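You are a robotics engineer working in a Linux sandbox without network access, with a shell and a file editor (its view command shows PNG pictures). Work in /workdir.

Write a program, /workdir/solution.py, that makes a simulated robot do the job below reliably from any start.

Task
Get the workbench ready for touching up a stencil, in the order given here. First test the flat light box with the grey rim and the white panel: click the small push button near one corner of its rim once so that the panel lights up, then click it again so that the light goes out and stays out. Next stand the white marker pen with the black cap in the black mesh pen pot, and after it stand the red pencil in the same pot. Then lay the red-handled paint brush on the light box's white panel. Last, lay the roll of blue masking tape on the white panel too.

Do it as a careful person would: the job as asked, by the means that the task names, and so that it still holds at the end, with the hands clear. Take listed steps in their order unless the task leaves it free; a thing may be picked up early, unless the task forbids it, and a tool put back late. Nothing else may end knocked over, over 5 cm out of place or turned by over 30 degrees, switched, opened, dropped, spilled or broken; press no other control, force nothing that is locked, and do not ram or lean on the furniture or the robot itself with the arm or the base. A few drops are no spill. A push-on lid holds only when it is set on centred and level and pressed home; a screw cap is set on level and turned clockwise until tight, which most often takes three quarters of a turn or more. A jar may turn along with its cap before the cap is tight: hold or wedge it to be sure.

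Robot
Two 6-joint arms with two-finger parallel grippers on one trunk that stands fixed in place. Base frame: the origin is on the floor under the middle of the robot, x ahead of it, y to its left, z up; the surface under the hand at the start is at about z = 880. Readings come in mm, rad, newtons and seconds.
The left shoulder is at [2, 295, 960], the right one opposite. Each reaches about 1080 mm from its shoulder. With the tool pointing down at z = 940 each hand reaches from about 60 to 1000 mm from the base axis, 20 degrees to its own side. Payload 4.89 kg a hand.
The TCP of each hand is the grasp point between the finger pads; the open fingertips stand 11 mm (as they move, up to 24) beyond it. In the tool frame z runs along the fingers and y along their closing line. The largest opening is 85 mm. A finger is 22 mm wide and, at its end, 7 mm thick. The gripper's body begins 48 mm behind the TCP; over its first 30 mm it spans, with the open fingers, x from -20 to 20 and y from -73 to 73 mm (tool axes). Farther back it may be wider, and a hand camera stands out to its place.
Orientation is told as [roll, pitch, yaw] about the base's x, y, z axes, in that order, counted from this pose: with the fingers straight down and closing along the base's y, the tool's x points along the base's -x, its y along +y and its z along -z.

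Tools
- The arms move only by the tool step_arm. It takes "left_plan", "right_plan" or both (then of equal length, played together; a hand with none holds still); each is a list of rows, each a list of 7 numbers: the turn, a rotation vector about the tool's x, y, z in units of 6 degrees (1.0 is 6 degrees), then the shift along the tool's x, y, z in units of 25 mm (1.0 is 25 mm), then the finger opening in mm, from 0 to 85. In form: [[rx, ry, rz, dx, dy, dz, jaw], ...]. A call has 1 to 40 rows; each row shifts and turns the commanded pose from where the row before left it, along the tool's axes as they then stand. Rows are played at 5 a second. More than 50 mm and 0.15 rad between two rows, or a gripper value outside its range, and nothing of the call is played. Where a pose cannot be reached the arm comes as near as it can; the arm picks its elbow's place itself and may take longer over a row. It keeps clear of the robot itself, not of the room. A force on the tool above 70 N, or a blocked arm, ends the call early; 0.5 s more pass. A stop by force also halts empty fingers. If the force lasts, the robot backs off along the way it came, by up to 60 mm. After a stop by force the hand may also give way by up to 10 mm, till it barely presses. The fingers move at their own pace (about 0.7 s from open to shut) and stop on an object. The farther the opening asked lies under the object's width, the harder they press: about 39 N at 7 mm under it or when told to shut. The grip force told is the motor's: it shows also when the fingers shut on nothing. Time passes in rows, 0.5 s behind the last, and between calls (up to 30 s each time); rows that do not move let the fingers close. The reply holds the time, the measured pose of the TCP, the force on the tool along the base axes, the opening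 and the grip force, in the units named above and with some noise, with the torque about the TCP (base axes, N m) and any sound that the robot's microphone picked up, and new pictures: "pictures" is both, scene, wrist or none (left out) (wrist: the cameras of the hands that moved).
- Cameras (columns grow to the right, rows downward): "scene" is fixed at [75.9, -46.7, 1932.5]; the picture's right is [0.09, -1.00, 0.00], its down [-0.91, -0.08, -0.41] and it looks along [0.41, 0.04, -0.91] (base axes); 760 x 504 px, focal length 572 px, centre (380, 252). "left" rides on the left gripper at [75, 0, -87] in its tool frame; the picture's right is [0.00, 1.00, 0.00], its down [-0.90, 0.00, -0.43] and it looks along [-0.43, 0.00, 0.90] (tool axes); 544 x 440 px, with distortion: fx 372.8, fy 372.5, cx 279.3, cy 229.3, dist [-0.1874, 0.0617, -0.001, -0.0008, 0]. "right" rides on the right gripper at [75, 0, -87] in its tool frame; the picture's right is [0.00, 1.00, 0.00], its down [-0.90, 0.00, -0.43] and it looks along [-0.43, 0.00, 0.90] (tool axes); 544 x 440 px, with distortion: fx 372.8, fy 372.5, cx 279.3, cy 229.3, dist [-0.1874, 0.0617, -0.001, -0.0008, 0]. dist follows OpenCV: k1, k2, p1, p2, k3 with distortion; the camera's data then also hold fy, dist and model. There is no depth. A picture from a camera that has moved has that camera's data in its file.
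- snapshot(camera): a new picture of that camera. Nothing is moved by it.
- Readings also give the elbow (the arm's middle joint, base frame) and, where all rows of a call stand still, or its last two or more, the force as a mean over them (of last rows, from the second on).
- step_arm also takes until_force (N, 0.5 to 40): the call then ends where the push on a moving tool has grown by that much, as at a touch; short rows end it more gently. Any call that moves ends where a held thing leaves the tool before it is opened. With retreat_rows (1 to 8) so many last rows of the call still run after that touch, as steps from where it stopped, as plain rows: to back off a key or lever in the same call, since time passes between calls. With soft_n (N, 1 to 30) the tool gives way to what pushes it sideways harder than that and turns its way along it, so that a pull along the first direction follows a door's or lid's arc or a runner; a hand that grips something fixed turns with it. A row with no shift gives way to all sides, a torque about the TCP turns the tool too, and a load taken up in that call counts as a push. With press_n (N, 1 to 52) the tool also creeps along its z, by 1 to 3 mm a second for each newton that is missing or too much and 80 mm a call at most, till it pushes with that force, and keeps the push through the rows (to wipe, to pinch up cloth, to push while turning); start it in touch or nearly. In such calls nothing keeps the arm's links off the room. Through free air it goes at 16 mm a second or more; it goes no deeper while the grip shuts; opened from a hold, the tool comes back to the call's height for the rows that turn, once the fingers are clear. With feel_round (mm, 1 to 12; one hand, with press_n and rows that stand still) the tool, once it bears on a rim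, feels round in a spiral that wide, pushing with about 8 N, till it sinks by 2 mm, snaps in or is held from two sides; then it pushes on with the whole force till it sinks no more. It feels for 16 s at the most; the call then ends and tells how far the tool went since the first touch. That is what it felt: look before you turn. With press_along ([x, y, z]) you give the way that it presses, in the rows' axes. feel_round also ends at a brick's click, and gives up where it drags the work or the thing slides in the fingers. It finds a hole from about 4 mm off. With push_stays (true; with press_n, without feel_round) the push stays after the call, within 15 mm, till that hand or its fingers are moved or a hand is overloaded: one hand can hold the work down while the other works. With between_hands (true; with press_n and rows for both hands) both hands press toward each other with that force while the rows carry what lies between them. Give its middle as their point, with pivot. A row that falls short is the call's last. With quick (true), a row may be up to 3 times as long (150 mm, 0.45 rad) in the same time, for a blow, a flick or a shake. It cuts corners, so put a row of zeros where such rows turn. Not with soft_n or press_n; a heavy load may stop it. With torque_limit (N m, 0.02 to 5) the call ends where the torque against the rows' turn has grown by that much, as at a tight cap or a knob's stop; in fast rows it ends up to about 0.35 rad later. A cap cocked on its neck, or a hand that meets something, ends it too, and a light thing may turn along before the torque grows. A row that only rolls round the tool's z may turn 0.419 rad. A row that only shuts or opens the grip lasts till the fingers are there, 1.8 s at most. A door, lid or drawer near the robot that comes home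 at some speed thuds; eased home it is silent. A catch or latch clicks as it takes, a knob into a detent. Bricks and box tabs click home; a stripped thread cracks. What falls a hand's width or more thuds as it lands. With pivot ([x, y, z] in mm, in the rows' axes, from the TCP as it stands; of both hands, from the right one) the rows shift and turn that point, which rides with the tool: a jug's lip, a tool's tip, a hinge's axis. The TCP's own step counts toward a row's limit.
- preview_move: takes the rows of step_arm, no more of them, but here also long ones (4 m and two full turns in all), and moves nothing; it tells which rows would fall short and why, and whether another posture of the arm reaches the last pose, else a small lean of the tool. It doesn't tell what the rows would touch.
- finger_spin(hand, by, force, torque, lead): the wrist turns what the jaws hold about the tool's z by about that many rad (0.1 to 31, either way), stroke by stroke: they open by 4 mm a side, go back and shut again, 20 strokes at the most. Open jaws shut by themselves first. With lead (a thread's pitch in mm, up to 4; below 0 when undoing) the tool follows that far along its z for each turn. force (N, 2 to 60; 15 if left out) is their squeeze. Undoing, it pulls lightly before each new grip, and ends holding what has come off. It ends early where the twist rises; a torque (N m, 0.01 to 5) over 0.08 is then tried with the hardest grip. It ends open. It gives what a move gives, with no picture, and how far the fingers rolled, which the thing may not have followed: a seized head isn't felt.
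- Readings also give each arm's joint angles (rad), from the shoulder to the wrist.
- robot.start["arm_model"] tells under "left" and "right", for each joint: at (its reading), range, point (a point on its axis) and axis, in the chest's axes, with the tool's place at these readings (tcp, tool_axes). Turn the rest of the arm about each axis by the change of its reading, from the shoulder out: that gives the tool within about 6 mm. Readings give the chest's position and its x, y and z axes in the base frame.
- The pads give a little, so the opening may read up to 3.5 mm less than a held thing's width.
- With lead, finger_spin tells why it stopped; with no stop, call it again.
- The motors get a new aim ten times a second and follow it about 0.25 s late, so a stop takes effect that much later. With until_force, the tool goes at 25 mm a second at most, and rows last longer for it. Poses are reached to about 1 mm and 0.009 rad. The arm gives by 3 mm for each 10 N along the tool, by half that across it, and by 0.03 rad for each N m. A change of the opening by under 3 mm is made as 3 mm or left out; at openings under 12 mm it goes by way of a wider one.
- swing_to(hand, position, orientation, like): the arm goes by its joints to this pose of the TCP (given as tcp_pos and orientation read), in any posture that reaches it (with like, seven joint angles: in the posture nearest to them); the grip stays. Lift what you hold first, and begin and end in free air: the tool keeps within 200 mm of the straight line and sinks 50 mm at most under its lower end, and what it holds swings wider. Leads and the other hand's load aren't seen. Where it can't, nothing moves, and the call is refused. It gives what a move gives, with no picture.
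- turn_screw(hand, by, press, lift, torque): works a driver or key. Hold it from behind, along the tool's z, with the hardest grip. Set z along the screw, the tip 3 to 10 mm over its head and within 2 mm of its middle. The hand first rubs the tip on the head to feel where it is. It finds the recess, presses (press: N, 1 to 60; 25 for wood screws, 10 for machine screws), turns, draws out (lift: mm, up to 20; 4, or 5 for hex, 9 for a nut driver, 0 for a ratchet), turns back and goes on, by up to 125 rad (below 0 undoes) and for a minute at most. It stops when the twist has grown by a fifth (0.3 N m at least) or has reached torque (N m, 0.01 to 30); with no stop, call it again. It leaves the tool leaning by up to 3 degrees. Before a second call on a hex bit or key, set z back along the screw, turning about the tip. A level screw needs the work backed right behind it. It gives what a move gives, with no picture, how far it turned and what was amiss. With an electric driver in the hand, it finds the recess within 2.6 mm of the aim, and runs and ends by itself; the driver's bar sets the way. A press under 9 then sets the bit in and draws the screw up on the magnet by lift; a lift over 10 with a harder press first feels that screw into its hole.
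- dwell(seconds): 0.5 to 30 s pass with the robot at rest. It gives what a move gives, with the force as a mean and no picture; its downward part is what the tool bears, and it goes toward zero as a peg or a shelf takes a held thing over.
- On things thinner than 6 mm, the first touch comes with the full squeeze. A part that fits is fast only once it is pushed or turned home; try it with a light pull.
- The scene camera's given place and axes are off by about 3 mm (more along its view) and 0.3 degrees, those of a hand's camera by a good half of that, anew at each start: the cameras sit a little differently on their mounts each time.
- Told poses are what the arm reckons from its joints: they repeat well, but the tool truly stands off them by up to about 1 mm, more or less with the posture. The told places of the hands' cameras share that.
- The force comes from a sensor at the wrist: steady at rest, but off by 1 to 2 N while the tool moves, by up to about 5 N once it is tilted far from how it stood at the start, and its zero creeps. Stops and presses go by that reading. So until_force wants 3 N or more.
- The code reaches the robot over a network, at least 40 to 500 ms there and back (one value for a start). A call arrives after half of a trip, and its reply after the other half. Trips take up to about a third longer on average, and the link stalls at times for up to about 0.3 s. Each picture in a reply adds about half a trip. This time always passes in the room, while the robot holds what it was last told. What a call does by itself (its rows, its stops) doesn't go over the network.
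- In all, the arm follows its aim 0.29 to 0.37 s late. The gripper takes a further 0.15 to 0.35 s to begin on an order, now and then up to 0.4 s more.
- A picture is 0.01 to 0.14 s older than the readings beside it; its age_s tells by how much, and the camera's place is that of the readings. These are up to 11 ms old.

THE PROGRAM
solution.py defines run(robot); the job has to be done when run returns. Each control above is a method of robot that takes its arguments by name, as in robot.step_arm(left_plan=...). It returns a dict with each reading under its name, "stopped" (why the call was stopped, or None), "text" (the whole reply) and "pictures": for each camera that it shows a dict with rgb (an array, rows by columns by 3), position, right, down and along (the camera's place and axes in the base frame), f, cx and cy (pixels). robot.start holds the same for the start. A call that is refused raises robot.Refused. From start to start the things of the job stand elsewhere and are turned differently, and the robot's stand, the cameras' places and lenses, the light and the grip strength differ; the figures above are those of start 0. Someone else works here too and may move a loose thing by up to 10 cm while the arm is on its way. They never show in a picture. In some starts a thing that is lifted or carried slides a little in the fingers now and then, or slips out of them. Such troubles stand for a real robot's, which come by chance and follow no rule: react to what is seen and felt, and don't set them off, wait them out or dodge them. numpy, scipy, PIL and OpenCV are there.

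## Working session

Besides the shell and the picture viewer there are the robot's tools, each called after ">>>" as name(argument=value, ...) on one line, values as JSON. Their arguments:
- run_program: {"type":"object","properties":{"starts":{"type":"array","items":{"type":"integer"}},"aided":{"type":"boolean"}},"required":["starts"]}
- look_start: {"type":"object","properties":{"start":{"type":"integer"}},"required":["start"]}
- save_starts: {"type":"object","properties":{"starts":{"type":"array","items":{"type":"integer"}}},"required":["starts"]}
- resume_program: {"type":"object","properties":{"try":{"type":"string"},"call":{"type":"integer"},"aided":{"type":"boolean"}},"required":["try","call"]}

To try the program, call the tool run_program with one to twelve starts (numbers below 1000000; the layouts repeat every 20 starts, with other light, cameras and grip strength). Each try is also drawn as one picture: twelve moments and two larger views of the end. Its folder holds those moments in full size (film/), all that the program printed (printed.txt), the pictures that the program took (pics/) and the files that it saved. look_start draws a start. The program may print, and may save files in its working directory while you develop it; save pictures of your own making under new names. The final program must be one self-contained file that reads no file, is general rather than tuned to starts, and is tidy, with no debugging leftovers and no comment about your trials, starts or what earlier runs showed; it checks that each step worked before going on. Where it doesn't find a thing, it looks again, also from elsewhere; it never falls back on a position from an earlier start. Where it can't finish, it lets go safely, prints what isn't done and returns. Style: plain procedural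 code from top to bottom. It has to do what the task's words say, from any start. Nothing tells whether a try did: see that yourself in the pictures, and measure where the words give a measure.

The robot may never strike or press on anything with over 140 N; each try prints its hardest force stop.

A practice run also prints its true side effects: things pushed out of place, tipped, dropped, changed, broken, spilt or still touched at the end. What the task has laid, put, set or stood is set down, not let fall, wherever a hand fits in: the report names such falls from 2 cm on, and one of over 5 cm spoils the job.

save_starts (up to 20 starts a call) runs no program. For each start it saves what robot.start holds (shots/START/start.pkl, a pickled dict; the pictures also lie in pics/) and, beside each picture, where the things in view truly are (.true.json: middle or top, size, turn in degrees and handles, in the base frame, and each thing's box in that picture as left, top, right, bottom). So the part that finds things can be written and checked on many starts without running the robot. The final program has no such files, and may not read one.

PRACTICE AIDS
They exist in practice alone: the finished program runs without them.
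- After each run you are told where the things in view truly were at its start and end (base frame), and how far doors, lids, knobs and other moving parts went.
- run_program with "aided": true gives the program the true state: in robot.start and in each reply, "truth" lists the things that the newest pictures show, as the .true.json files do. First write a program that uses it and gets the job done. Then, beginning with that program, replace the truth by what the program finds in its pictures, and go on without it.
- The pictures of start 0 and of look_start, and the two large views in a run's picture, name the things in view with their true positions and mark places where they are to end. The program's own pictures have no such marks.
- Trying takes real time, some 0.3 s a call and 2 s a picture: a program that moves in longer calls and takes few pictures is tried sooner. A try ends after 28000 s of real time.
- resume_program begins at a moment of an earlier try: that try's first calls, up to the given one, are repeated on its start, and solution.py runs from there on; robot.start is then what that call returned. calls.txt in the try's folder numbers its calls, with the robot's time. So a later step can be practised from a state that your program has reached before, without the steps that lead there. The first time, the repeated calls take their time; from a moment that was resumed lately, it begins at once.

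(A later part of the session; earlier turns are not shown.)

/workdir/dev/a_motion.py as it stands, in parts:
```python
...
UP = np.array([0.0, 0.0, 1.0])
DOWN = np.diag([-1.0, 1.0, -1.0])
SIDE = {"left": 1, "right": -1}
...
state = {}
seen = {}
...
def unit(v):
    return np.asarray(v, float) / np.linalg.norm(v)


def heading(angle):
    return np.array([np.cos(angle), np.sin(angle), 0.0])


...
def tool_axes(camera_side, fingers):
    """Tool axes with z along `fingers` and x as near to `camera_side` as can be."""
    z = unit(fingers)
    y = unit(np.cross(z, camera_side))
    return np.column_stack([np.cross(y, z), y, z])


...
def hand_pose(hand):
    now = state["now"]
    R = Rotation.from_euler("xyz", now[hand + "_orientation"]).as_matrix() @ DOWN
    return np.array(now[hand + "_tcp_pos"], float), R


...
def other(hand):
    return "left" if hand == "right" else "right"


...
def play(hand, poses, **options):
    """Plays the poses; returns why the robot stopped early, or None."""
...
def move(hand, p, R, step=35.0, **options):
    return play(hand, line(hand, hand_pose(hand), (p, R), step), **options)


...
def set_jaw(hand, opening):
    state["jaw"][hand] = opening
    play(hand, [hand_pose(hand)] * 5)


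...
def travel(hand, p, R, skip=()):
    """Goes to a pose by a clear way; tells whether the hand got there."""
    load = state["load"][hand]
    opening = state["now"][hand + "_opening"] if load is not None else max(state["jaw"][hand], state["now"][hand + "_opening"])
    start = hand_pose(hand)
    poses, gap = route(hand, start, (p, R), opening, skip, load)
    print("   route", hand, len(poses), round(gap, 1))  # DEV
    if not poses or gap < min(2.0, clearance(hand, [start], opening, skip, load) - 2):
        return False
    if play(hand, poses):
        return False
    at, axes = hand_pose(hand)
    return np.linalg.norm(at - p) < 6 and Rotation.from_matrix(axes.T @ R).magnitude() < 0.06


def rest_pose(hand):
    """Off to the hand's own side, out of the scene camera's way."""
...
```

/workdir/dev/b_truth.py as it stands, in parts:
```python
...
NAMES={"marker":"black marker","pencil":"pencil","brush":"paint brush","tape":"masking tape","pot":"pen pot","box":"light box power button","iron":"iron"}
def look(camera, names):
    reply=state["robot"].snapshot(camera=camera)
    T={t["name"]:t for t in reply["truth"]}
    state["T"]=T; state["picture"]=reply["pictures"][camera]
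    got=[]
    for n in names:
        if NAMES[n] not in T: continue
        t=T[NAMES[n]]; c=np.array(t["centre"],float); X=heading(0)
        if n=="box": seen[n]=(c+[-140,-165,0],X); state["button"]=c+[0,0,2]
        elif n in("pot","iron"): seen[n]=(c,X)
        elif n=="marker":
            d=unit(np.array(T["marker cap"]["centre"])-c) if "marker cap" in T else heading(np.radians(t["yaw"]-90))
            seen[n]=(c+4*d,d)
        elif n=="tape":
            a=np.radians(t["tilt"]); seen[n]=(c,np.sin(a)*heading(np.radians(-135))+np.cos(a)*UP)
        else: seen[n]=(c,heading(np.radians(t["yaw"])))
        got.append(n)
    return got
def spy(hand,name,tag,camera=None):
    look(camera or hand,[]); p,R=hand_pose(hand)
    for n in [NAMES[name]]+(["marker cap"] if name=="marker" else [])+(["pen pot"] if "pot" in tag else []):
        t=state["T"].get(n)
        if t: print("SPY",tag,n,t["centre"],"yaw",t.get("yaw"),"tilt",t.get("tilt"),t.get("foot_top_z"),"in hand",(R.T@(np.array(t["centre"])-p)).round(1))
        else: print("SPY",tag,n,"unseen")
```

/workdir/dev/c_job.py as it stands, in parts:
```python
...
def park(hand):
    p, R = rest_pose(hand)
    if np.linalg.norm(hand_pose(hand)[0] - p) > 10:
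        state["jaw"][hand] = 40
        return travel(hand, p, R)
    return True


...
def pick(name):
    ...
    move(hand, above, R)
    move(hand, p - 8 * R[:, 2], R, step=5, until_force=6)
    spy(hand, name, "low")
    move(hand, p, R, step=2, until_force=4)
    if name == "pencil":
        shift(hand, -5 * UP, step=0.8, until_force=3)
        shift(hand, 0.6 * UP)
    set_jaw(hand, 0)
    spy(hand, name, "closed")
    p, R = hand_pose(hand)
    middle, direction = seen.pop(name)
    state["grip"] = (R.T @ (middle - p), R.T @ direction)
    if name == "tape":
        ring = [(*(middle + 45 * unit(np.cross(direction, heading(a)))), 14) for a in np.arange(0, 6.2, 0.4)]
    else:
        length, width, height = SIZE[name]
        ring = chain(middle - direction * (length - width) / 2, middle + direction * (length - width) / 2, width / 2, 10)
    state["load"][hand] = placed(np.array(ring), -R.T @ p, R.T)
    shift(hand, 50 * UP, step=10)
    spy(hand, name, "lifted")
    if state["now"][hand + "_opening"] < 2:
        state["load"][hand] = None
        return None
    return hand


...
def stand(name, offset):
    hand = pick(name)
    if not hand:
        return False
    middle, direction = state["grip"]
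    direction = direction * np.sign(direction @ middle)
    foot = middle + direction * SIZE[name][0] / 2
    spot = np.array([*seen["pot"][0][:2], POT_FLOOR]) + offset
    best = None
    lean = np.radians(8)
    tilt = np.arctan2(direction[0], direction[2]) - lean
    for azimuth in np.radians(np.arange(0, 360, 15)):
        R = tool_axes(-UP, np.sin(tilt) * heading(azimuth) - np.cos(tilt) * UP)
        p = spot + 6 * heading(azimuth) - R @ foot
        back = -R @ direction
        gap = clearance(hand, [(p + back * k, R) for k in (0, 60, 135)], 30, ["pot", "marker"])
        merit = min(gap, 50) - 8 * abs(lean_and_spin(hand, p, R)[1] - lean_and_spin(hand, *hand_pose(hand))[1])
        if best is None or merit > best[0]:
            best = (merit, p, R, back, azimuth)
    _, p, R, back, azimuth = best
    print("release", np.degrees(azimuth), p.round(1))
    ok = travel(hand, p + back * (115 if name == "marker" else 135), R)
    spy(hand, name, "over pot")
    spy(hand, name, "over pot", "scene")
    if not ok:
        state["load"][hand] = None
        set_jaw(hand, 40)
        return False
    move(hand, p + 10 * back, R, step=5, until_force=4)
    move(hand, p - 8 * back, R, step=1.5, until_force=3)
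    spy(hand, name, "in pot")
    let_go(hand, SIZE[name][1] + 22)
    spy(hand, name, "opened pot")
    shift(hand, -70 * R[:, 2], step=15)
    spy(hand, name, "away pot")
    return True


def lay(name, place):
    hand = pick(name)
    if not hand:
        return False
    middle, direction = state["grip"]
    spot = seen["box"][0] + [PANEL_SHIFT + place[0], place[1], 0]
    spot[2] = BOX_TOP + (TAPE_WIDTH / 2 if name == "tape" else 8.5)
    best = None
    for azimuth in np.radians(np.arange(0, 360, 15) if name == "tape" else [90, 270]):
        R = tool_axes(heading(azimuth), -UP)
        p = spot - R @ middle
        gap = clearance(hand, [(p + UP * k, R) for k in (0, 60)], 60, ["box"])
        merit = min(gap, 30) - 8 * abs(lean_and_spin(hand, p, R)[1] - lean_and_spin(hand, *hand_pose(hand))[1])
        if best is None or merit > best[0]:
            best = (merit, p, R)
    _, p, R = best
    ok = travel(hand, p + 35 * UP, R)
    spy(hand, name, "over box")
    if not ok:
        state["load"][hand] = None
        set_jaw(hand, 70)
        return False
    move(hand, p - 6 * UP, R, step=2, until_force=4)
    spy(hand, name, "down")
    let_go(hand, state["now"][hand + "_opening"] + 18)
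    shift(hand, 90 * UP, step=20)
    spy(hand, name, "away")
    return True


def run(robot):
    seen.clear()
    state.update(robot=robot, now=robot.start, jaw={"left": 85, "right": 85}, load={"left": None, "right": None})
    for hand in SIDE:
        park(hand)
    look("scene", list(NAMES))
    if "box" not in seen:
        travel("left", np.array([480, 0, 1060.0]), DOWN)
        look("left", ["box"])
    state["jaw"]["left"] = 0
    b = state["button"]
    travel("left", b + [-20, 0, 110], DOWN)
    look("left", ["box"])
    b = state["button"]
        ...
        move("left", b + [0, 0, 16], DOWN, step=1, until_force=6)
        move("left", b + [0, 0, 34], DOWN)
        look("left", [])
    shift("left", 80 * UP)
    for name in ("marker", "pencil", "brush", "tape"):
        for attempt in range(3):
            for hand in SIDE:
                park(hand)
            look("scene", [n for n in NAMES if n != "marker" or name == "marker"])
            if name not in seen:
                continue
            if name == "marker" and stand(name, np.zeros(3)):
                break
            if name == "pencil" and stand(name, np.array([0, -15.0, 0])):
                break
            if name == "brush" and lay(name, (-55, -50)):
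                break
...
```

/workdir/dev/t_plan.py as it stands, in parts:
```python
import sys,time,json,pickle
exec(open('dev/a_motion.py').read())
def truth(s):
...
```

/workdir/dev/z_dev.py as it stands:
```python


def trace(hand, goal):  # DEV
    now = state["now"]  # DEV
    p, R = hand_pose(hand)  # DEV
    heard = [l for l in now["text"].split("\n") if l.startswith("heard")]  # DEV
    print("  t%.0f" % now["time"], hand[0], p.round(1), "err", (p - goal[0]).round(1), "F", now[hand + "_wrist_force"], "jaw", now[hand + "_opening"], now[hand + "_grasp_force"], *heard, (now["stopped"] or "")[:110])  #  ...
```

```bash
cd /workdir; cut -c1-190 runs/003_start0/printed.txt | head -135
```

```text
   route left 8 91.0
  t2 l [ 419.6  344.2 1129.9] err [-0.4 -0.8 -0.1] F [-0.1, -0.7, 0.2] jaw 40.0 0.0 
   route right 4 30.5
  t4 r [ 420.1 -344.8 1129.7] err [ 0.1  0.2 -0.3] F [-0.1, -1.5, 0.1] jaw 40.0 0.0 
   route left 23 24.2
  t11 l [ 750.    55.9 1014. ] err [0.  0.9 0. ] F [0.3, -0.2, 0.2] jaw 0.0 31.4 
  t12 l [769.9  54.9 938.1] err [-0.1 -0.1  0.1] F [-0.2, 0.5, 0.8] jaw 0.0 30.8 
  t17 l [770.1  55.3 925.3] err [0.1 0.3 5.3] F [0.3, 0.1, 2.5] jaw 0.0 29.1 heard: click stopped in row 19 (left hand): the force on the tool changed by as much as was asked; the commanded 
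  t18 l [770.4  54.4 936.5] err [ 0.4 -0.6 -1.5] F [-0.1, -0.1, -0.4] jaw 0.0 31.0 
  t22 l [770.2  54.3 925.6] err [ 0.2 -0.7  5.6] F [0.0, 0.0, 2.7] jaw 0.0 29.2 heard: click stopped in row 17 (left hand): the force on the tool changed by as much as was asked; the command
  t23 l [769.4  55.3 936. ] err [-0.6  0.3 -2. ] F [0.0, -0.1, -0.8] jaw 0.0 31.2 
  t24 l [ 769.7   55.4 1016.9] err [0.3 0.1 0.9] F [0.4, 0.2, 0.1] jaw 0.0 31.1 
   route left 24 22.0
  t30 l [ 420.2  345.2 1130.5] err [0.2 0.2 0.5] F [0.2, 0.3, -0.1] jaw 40.0 0.2 
grasp marker right [355.6   5.  906.7] [ 0.5   0.   -0.87] [0.87 0.   0.5 ]
   route right 29 58.5
  t37 r [310.8   5.6 984.9] err [0.2 0.6 0.3] F [-1.9, -0.8, 0.5] jaw 34.8 0.1 
grasp marker right [355.6   5.  906.7] [ 0.5   0.   -0.87] [0.87 0.   0.5 ]
  t38 r [310.5   4.8 985.2] err [-0.1 -0.2  0.6] F [-1.6, -0.8, 0.2] jaw 34.8 0.1 
  t42 r [352.7   5.  912.2] err [ 1.1  0.  -1.4] F [-1.3, -0.9, 0.4] jaw 34.8 0.0 
SPY low black marker [398.0, 5.0, 888.0] yaw 90.0 tilt 90 [879.0, 898.0] in hand [27.1 -0.1 43.6]
SPY low marker cap [448.0, 5.0, 888.0] yaw 90.0 tilt 90 [879.0, 898.0] in hand [70.4 -0.2 68.6]
  t44 r [355.2   5.2 907.4] err [-0.4  0.2  0.7] F [-1.5, -0.7, 0.2] jaw 34.8 0.0 
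  t46 r [355.2   5.1 907.5] err [ 0.  -0.1  0.1] F [-1.5, -1.0, 0.5] jaw 16.8 39.1 
SPY closed black marker [398.0, 5.0, 888.0] yaw 90.0 tilt 90 [879.0, 898.0] in hand [27.3  0.5 38.3]
SPY closed marker cap [448.0, 5.0, 888.0] yaw 90.0 tilt 90 [879.0, 898.0] in hand [70.7  0.8 63.2]
  t48 r [355.2   5.  957.1] err [ 0.  -0.1 -0.4] F [-1.4, -0.7, 0.2] jaw 16.8 38.5 
SPY lifted black marker [398.0, 5.0, 938.0] yaw 90.0 tilt 90 [928.0, 948.0] in hand [27.5  0.4 37.9]
SPY lifted marker cap [448.0, 5.0, 938.0] yaw 90.0 tilt 90 [928.0, 948.0] in hand [70.9  0.8 62.9]
release 135.0 [ 406.9   93.3 1000.4]
   route right 25 21.8
  t54 r [ 396.4  105.8 1114.2] err [ 0.3  0.7 -0.1] F [0.6, 1.7, 0.7] jaw 16.8 38.8 
SPY over pot black marker [386.0, 117.0, 1069.0] yaw 126.0 tilt 175 [1007.0, 1132.0] in hand [26.2 -0.8 39.9]
SPY over pot marker cap [389.0, 114.0, 1019.0] yaw 126.0 tilt 175 [998.0, 1040.0] in hand [68.3 -1.1 67.3]
SPY over pot pen pot [408.0, 91.0, 929.0] yaw 87.0 tilt 0 [880.0, 978.0] in hand [157.5   1.   99.2]
SPY over pot black marker [386.0, 117.0, 1069.0] yaw 126.0 tilt 175 [1007.0, 1132.0] in hand [26.2 -0.8 39.9]
SPY over pot marker cap [389.0, 113.0, 1019.0] yaw 126.0 tilt 175 [998.0, 1040.0] in hand [68.7 -0.4 66.7]
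SPY over pot pen pot [408.0, 91.0, 929.0] yaw 87.0 tilt 0 [880.0, 978.0] in hand [157.5   1.   99.2]
  t59 r [ 405.8   94.9 1010.7] err [-0.2  0.6  0.4] F [0.7, 1.1, 1.1] jaw 16.8 39.1 
  t62 r [407.   94.  999.9] err [-0.7  1.5  7.4] F [0.9, 2.5, 1.7] jaw 16.8 38.8 stopped in row 10 (right hand): the force on the tool changed by as much as was asked; the commanded pose now
SPY in pot black marker [396.0, 105.0, 955.0] yaw 126.0 tilt 175 [892.0, 1018.0] in hand [25.8 -0.4 39.9]
SPY in pot marker cap [399.0, 101.0, 905.0] yaw 126.0 tilt 175 [884.0, 925.0] in hand [68.3  0.1 66.8]
SPY in pot pen pot [408.0, 91.0, 929.0] yaw 87.0 tilt 0 [880.0, 978.0] in hand [57.6  1.  41.4]
  t64 r [406.9  94.  999.9] err [-0.1  0.   0. ] F [0.7, 2.4, 1.0] jaw 39.6 0.0 
SPY opened pot black marker [403.0, 99.0, 955.0] yaw 126.0 tilt 178 [892.0, 1017.0] in hand [31.5 -1.1 32.6]
SPY opened pot marker cap [401.0, 100.0, 904.0] yaw 126.0 tilt 178 [884.0, 925.0] in hand [70.4 -0.7 65.6]
SPY opened pot pen pot [408.0, 91.0, 929.0] yaw 87.0 tilt 0 [880.0, 978.0] in hand [57.7  0.9 41.4]
  t66 r [ 445.7   54.6 1043.3] err [-0.2 -0.4  0.3] F [0.1, 2.0, 1.1] jaw 39.6 0.2 
SPY away pot black marker [400.0, 100.0, 955.0] yaw 127.0 tilt 179 [892.0, 1017.0] in hand [ 30.   -0.2 105.1]
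SPY away pot marker cap [400.0, 100.0, 904.0] yaw 127.0 tilt 179 [884.0, 924.0] in hand [ 70.2  -0.3 136.5]
SPY away pot pen pot [408.0, 91.0, 929.0] yaw 87.0 tilt 0 [880.0, 978.0] in hand [ 57.9   0.5 111.6]
   route right 26 47.8
  t72 r [ 420.  -345.  1129.4] err [ 0.   0.  -0.6] F [-0.3, 0.0, 0.9] jaw 39.6 0.0 
grasp pencil right [ 364.1 -268.9  907.4] [-0.5  -0.05 -0.87] [-0.86 -0.09  0.5 ]
   route right 5 77.3
  t74 r [ 408.6 -264.7  984.7] err [-0.3 -0.5 -0.6] F [-0.5, 1.1, 1.6] jaw 25.6 0.0 
grasp pencil right [ 364.1 -268.9  907.4] [-0.5  -0.05 -0.87] [-0.86 -0.09  0.5 ]
  t75 r [ 408.6 -264.1  985.7] err [-0.3  0.1  0.4] F [-0.3, 0.8, 0.9] jaw 25.6 0.1 
  t79 r [ 368.9 -268.1  914.9] err [0.8 0.4 0.6] F [-0.1, 1.0, 1.4] jaw 25.6 0.0 
SPY low pencil [306.0, -275.0, 884.0] yaw 6.0 tilt 0 [880.0, 888.0] in hand [39.  -0.2 58.6]
  t81 r [ 363.3 -269.6  907.4] err [-0.8 -0.7  0. ] F [-0.1, 1.2, 0.7] jaw 25.6 0.0 
  t82 r [ 363.6 -269.5  906. ] err [0.3 0.1 3.6] F [-0.3, 1.0, 1.2] jaw 25.6 0.0 stopped in row 4 (right hand): the force on the tool changed by as much as was asked; the commanded pose now 
  t83 r [ 363.6 -269.5  906.1] err [ 0.   0.  -0.5] F [-0.4, 1.1, 1.0] jaw 25.6 0.0 
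  t85 r [ 363.6 -269.7  907.1] err [ 0.  -0.2  1. ] F [-0.5, 1.2, 0.7] jaw 7.6 38.9 
SPY closed pencil [306.0, -275.0, 884.0] yaw 5.0 tilt 0 [880.0, 888.0] in hand [38.7  0.6 48.8]
  t87 r [ 363.5 -269.4  956.8] err [-0.1  0.3 -0.3] F [-0.5, 1.2, 0.3] jaw 7.6 39.2 
SPY lifted pencil [306.0, -275.0, 934.0] yaw 6.0 tilt 0 [930.0, 937.0] in hand [38.8  0.2 48.5]
release 0.0 [ 411.1   75.9 1031.7]
   route right 17 24.6
  t92 r [ 429.    76.6 1165.3] err [-0.9  0.1 -0. ] F [-3.2, -0.7, -0.2] jaw 6.8 38.0 
SPY over pot pencil [444.0, 76.0, 1105.0] yaw 4.0 tilt 83 [1019.0, 1190.0] in hand [38.5 -0.5 48.7]
SPY over pot pen pot [408.0, 91.0, 929.0] yaw 87.0 tilt 0 [880.0, 978.0] in hand [199.8  14.7 127.8]
SPY over pot pencil [444.0, 76.0, 1104.0] yaw 5.0 tilt 83 [1019.0, 1190.0] in hand [39.3 -0.5 49.3]
SPY over pot pen pot [408.0, 91.0, 929.0] yaw 87.0 tilt 0 [880.0, 978.0] in hand [199.8  14.7 127.8]
  t98 r [ 413.1   77.1 1041.8] err [0.6 1.2 0.2] F [-2.7, -0.9, 0.6] jaw 6.8 37.9 
  t100 r [ 411.    75.6 1030.4] err [ 1.  -0.2  6.7] F [-2.2, -1.2, 0.3] jaw 6.8 38.2 stopped in row 11 (right hand): the force on the tool changed by as much as was asked; the commanded pos
SPY in pot pencil [426.0, 75.0, 970.0] yaw 5.0 tilt 82 [884.0, 1055.0] in hand [38.6 -0.4 48.8]
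SPY in pot pen pot [408.0, 91.0, 929.0] yaw 87.0 tilt 0 [880.0, 978.0] in hand [82.  15.6 59.6]
  t103 r [ 411.1   75.6 1030.3] err [ 0.1  0.  -0.1] F [-2.7, -1.4, 0.1] jaw 30.0 0.1 
SPY opened pot pencil [424.0, 91.0, 956.0] yaw 14.0 tilt 63 [883.0, 1030.0] in hand [50.9 15.6 55.6]
SPY opened pot pen pot [408.0, 91.0, 929.0] yaw 87.0 tilt 0 [880.0, 978.0] in hand [82.  15.6 59.5]
  t105 r [ 356.4   75.5 1073.1] err [ 0.6 -0.1 -0.1] F [-2.2, -0.5, -0.4] jaw 30.0 0.1 
SPY away pot pencil [424.0, 91.0, 956.0] yaw 14.0 tilt 63 [883.0, 1030.0] in hand [ 51.3  15.8 125.1]
SPY away pot pen pot [408.0, 91.0, 929.0] yaw 87.0 tilt 0 [880.0, 978.0] in hand [ 82.5  15.9 128.9]
   route right 13 52.3
  t108 r [ 420.8 -345.6 1127.8] err [ 0.8 -0.6 -2.2] F [0.3, -0.1, 1.3] jaw 40.0 0.0 
grasp brush right [264.7 -58.9 901.4] [-0. -0. -1.] [-0.26 -0.97  0.  ]
   route right 11 80.4
  t112 r [265.  -59.  990.1] err [ 0.3 -0.1 -1.3] F [-0.2, -1.0, 1.1] jaw 70.8 0.0 
grasp brush right [264.7 -58.9 901.4] [-0. -0. -1.] [-0.26 -0.97  0.  ]
  t113 r [265.1 -59.5 991.3] err [ 0.4 -0.6 -0.1] F [-0.2, -1.3, 0.6] jaw 70.8 0.1 
  t117 r [265.3 -59.1 910.1] err [ 0.6 -0.2  0.7] F [-0.1, -1.1, 1.0] jaw 70.8 0.0 
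SPY low paint brush [273.0, -28.0, 888.0] yaw -105.0 tilt 0 [880.0, 897.0] in hand [-31.9   0.6  22.3]
  t119 r [264.3 -59.  901.8] err [-0.4 -0.1  0.4] F [0.2, -0.1, 1.0] jaw 70.8 0.1 
  t121 r [264.3 -59.  902. ] err [0.  0.  0.2] F [0.1, 0.1, 1.1] jaw 51.1 37.9 
SPY closed paint brush [273.0, -28.0, 888.0] yaw -105.0 tilt 0 [880.0, 897.0] in hand [-32.2  -0.6  13.9]
  t123 r [264.5 -59.  951.9] err [ 0.2  0.  -0.1] F [-0.1, -0.9, 0.4] jaw 51.1 38.5 
SPY lifted paint brush [273.0, -28.0, 938.0] yaw -105.0 tilt 0 [930.0, 946.0] in hand [-32.2  -0.4  13.8]
   route right 18 15.0
  t127 r [ 565.1 -192.9  958.3] err [-0.3 -0.7 -1.1] F [-0.9, -1.1, 0.4] jaw 51.1 38.0 
SPY over box paint brush [566.0, -161.0, 945.0] yaw -91.0 tilt 1 [935.0, 954.0] in hand [-31.8  -0.9  13.5]
  t132 r [ 565.1 -193.   924.1] err [-0.3 -0.8  5.7] F [0.3, -0.8, 0.9] jaw 51.1 38.1 stopped in row 20 (right hand): the force on the tool changed by as much as was asked; the commanded pos
SPY down paint brush [566.0, -161.0, 910.0] yaw -91.0 tilt 0 [902.0, 919.0] in hand [-32.1  -0.8  14. ]
  t134 r [ 565.1 -193.   924.1] err [0. 0. 0.] F [0.4, -0.2, 0.7] jaw 68.8 0.1 
  t136 r [ 565.3 -193.1 1013.6] err [ 0.2 -0.1 -0.5] F [-0.2, -0.4, 0.8] jaw 68.8 0.0 
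SPY away paint brush [566.0, -161.0, 910.0] yaw -91.0 tilt 0 [902.0, 919.0] in hand [-3.230e+01 -1.000e-01  1.035e+02]
   route right 13 67.0
  t139 r [ 421.  -345.  1130.8] err [1.  0.  0.8] F [0.3, -0.8, 0.7] jaw 40.0 0.0 
grasp tape left [277.9 250.8 931.1] [ 0.17  0.17 -0.97] [-0.97  0.17 -0.14]
   route left 7 34.0
  t142 l [ 261.9  235.3 1018.6] err [-0.6 -0.1  0.1] F [0.3, 0.5, 0.1] jaw 40.0 0.0 
grasp tape left [277.9 250.8 931.1] [ 0.17  0.17 -0.97] [-0.97  0.17 -0.14]
  t143 l [ 263.1  235.6 1018.7] err [0.6 0.2 0.2] F [-0.3, 0.3, 0.2] jaw 40.0 0.2 
  t147 l [276.4 249.2 939.4] err [-0.1 -0.2  0.5] F [-0.5, -0.2, 0.0] jaw 40.0 0.1 
SPY low masking tape [274.0, 208.0, 906.0] yaw 73.0 tilt 14 [876.0, 936.0] in hand [ -0.2 -46.8  25. ]
  t149 l [278.8 250.6 930.6] err [ 0.9 -0.2 -0.5] F [0.0, 0.0, 0.3] jaw 40.0 0.1 
  t152 l [278.8 250.6 930.4] err [ 0.   0.  -0.2] F [0.1, -0.8, 0.4] jaw 19.2 38.7 
SPY closed masking tape [273.0, 209.0, 907.0] yaw 71.0 tilt 16 [875.0, 940.0] in hand [  1.9 -45.8  14.5]
  t153 l [276.7 250.7 980.7] err [-2.1  0.1  0.3] F [-0.5, -0.5, -1.5] jaw 16.8 38.8 
SPY lifted masking tape [272.0, 208.0, 960.0] yaw 66.0 tilt 13 [933.0, 987.0] in hand [ -0.4 -46.1  12. ]
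   route left 27 13.7
  t160 l [682.9  34.1 969.3] err [4.  4.1 4.3] F [0.4, 0.4, -0.7] jaw 16.3 38.2 
SPY over box masking tape [671.0, -10.0, 954.0] yaw 60.0 tilt 0 [941.0, 967.0] in hand [  0.5 -45.7  15.1]
  t163 l [682.7  34.1 969.4] err [-0.2  0.   0.1] F [0.0, -0.6, 0.2] jaw 70.8 0.0 
   route left 23 25.1
  t168 l [ 418.7  345.5 1128.6] err [-1.3  0.5 -1.4] F [-0.2, -0.8, 0.4] jaw 39.6 0.0 
grasp tape left [655.8  36.3 930.4] [-0. -0. -1.] [-0.98 -0.17  0.  ]
   route left 22 23.4
  t174 l [ 657.1   37.  1020.2] err [ 1.3  0.7 -0.2] F [0.1, -0.5, 0.1] jaw 39.6 0.1 
grasp tape left [655.8  36.3 930.4] [-0. -0. -1.] [-0.98 -0.17  0.  ]
  t175 l [ 655.8   35.8 1020.3] err [-0.  -0.5 -0.1] F [-0.3, 0.0, 0.0] jaw 39.6 0.1 
  t179 l [655.9  35.8 939.4] err [ 0.1 -0.5  1. ] F [0.1, -0.3, 0.3] jaw 39.6 0.1 
SPY low masking tape [664.0, -10.0, 914.0] yaw 89.0 tilt 0 [902.0, 927.0] in hand [ -0.  -46.3  25.7]
  t181 l [655.7  36.5 930. ] err [-0.1  0.2 -0.4] F [-0.2, -0.2, 0.0] jaw 39.6 0.1 
  t183 l [655.7  36.5 930.1] err [0.  0.  0.1] F [0.6, -0.1, 0.0] jaw 17.6 38.7 
```

View /workdir/runs/003_start0/film.png

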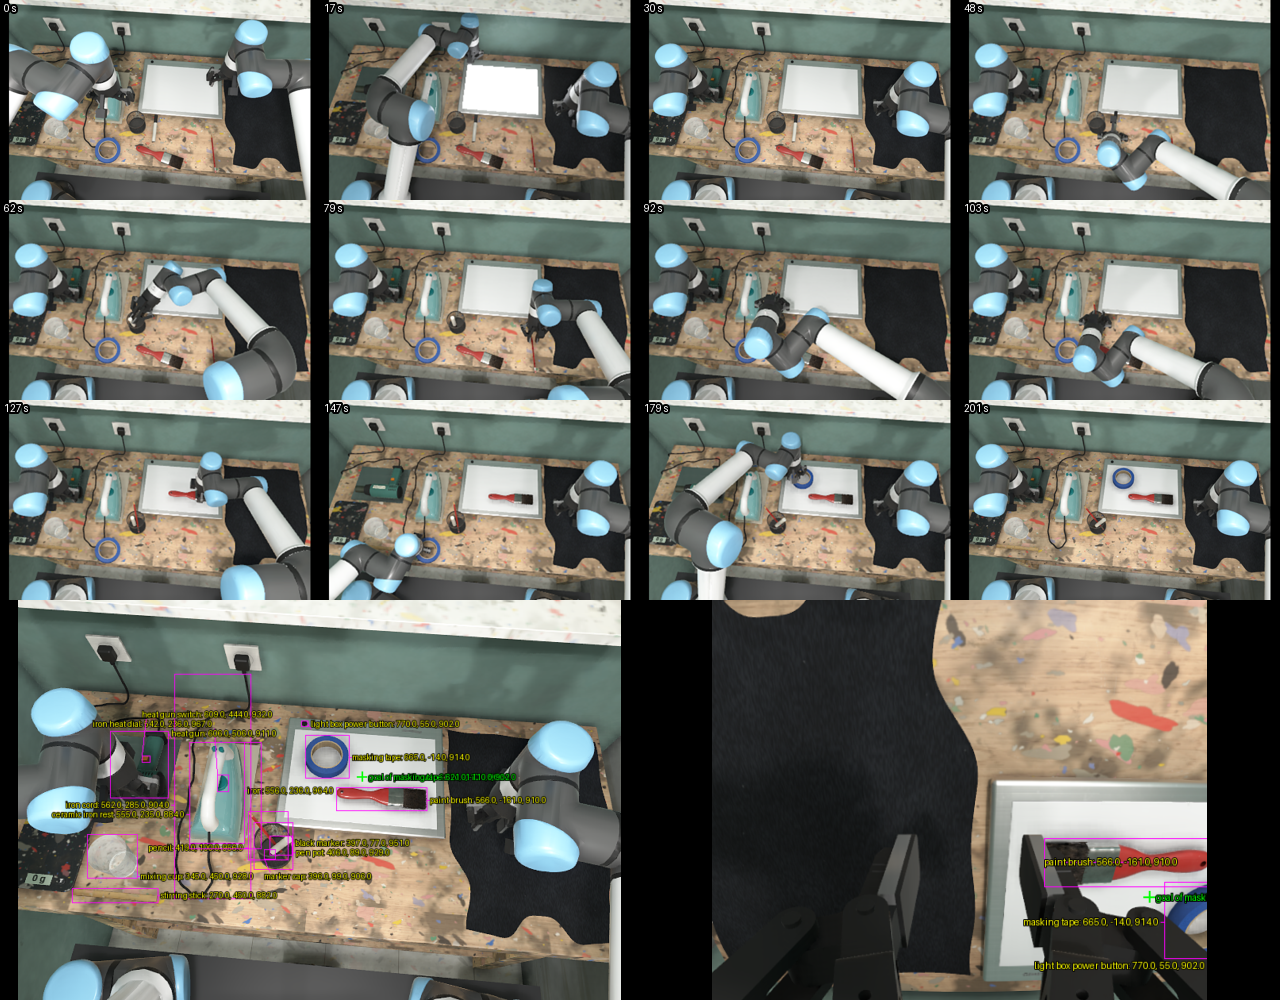

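```bash
cd /workdir; python3 - <<'E'
import re
s=open('dev/a_motion.py').read()
s=s.replace('''    if play(hand, poses):
        return False
    at, axes = hand_pose(hand)
    return np.linalg.norm(at - p) < 6 and Rotation.from_matrix(axes.T @ R).magnitude() < 0.06
''','''    if play(hand, poses):
        return False
    if 2.5 < np.linalg.norm(hand_pose(hand)[0] - p) < 20 and move(hand, p, R):
        return False
    at, axes = hand_pose(hand)
    return np.linalg.norm(at - p) < 6 and Rotation.from_matrix(axes.T @ R).magnitude() < 0.06
''').replace('print("   route"','log("   route"')
open('dev/a_motion.py','w').write(s)
s=open('dev/z_dev.py').read().replace('print(','log(')
s+='''

def log(*a):  # DEV
    with open("log.txt", "a") as f:  # DEV
        print(*a, file=f)  # DEV
'''
open('dev/z_dev.py','w').write(s)
s=open('dev/b_truth.py').read().replace('print(','log(')
s=s.replace('''        else: seen[n]=(c,heading(np.radians(t["yaw"])))
''','''        elif n=="pencil" and c[2]>930:
            seen[n]=(c,unit(unit(c-[*seen["pot"][0][:2],c[2]])*np.cos(np.radians(t["tilt"]))+UP*abs(np.sin(np.radians(t["tilt"])))))
        else: seen[n]=(c,heading(np.radians(t["yaw"])))
''').replace('''    got=[]
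''','''    got=[]
    state["n"]=state.get("n",0)+1
    import pickle; pickle.dump(dict(camera=camera,picture=reply["pictures"][camera],truth=T,now={k:v for k,v in state["now"].items() if k not in("pictures","truth")},tag=state.get("tag"),names=names),open("v%03d.pkl"%state["n"],"wb")); state["tag"]=None
''').replace('''    look(camera or hand,[]);''','''    state["tag"]=name+" "+tag; look(camera or hand,[]);''')
open('dev/b_truth.py','w').write(s)
s=open('dev/c_job.py').read().replace('print(','log(')
s=s.replace('''    ok = travel(hand, p + back * (115 if name == "marker" else 135), R)
    spy(hand, name, "over pot")
    spy(hand, name, "over pot", "scene")
''','''    ok = travel(hand, p + back * (125 if name == "marker" else 140), R)
    spy(hand, name, "over pot")
    spy(hand, name, "over pot", "scene")
    spy(hand, name, "over pot", other(hand))
''').replace('''    log("release",''','''    w = other(hand); state["jaw"][w] = 85
    at = np.array([400, max(spot[1] * SIDE[w] + 190, 260) * SIDE[w], 1170.0])
    travel(w, at, tool_axes(at - spot, -UP))
    log("release",''').replace('''        state["load"][hand] = None
        set_jaw(hand, 40)
        return False
''','''        log("NOT OK")
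        if state["now"][hand + "_opening"] < 2 or state["now"]["stopped"]:
            state["load"][hand] = None
            return False
''').replace('''        state["load"][hand] = None
        set_jaw(hand, 70)
        return False
''','''        log("NOT OK")
        if state["now"][hand + "_opening"] < 2 or state["now"]["stopped"]:
            state["load"][hand] = None
            return False
''').replace('''    spy(hand, name, "away pot")
''','''    spy(hand, name, "away pot")
    spy(hand, name, "away pot", other(hand))
    park(other(hand))
    set_jaw(hand, 85)
    travel(hand, np.array([spot[0] + 30, spot[1], 1110.0]), DOWN)
    spy(hand, name, "top pot")
''').replace('lean = np.radians(8)','lean = np.radians(12)').replace('''[n for n in NAMES if n != "marker" or name == "marker"]''','list(NAMES)').replace('''    spy(hand, name, "closed")
''','').replace('''    spy(hand, name, "opened pot")
''','').replace('''    spy(hand, name, "down")
''','')
open('dev/c_job.py','w').write(s)
E
cat dev/a_motion.py dev/b_truth.py dev/c_job.py dev/z_dev.py > solution.py; cp solution.py dev/aided_v1.py
```

```text
(no output)
```

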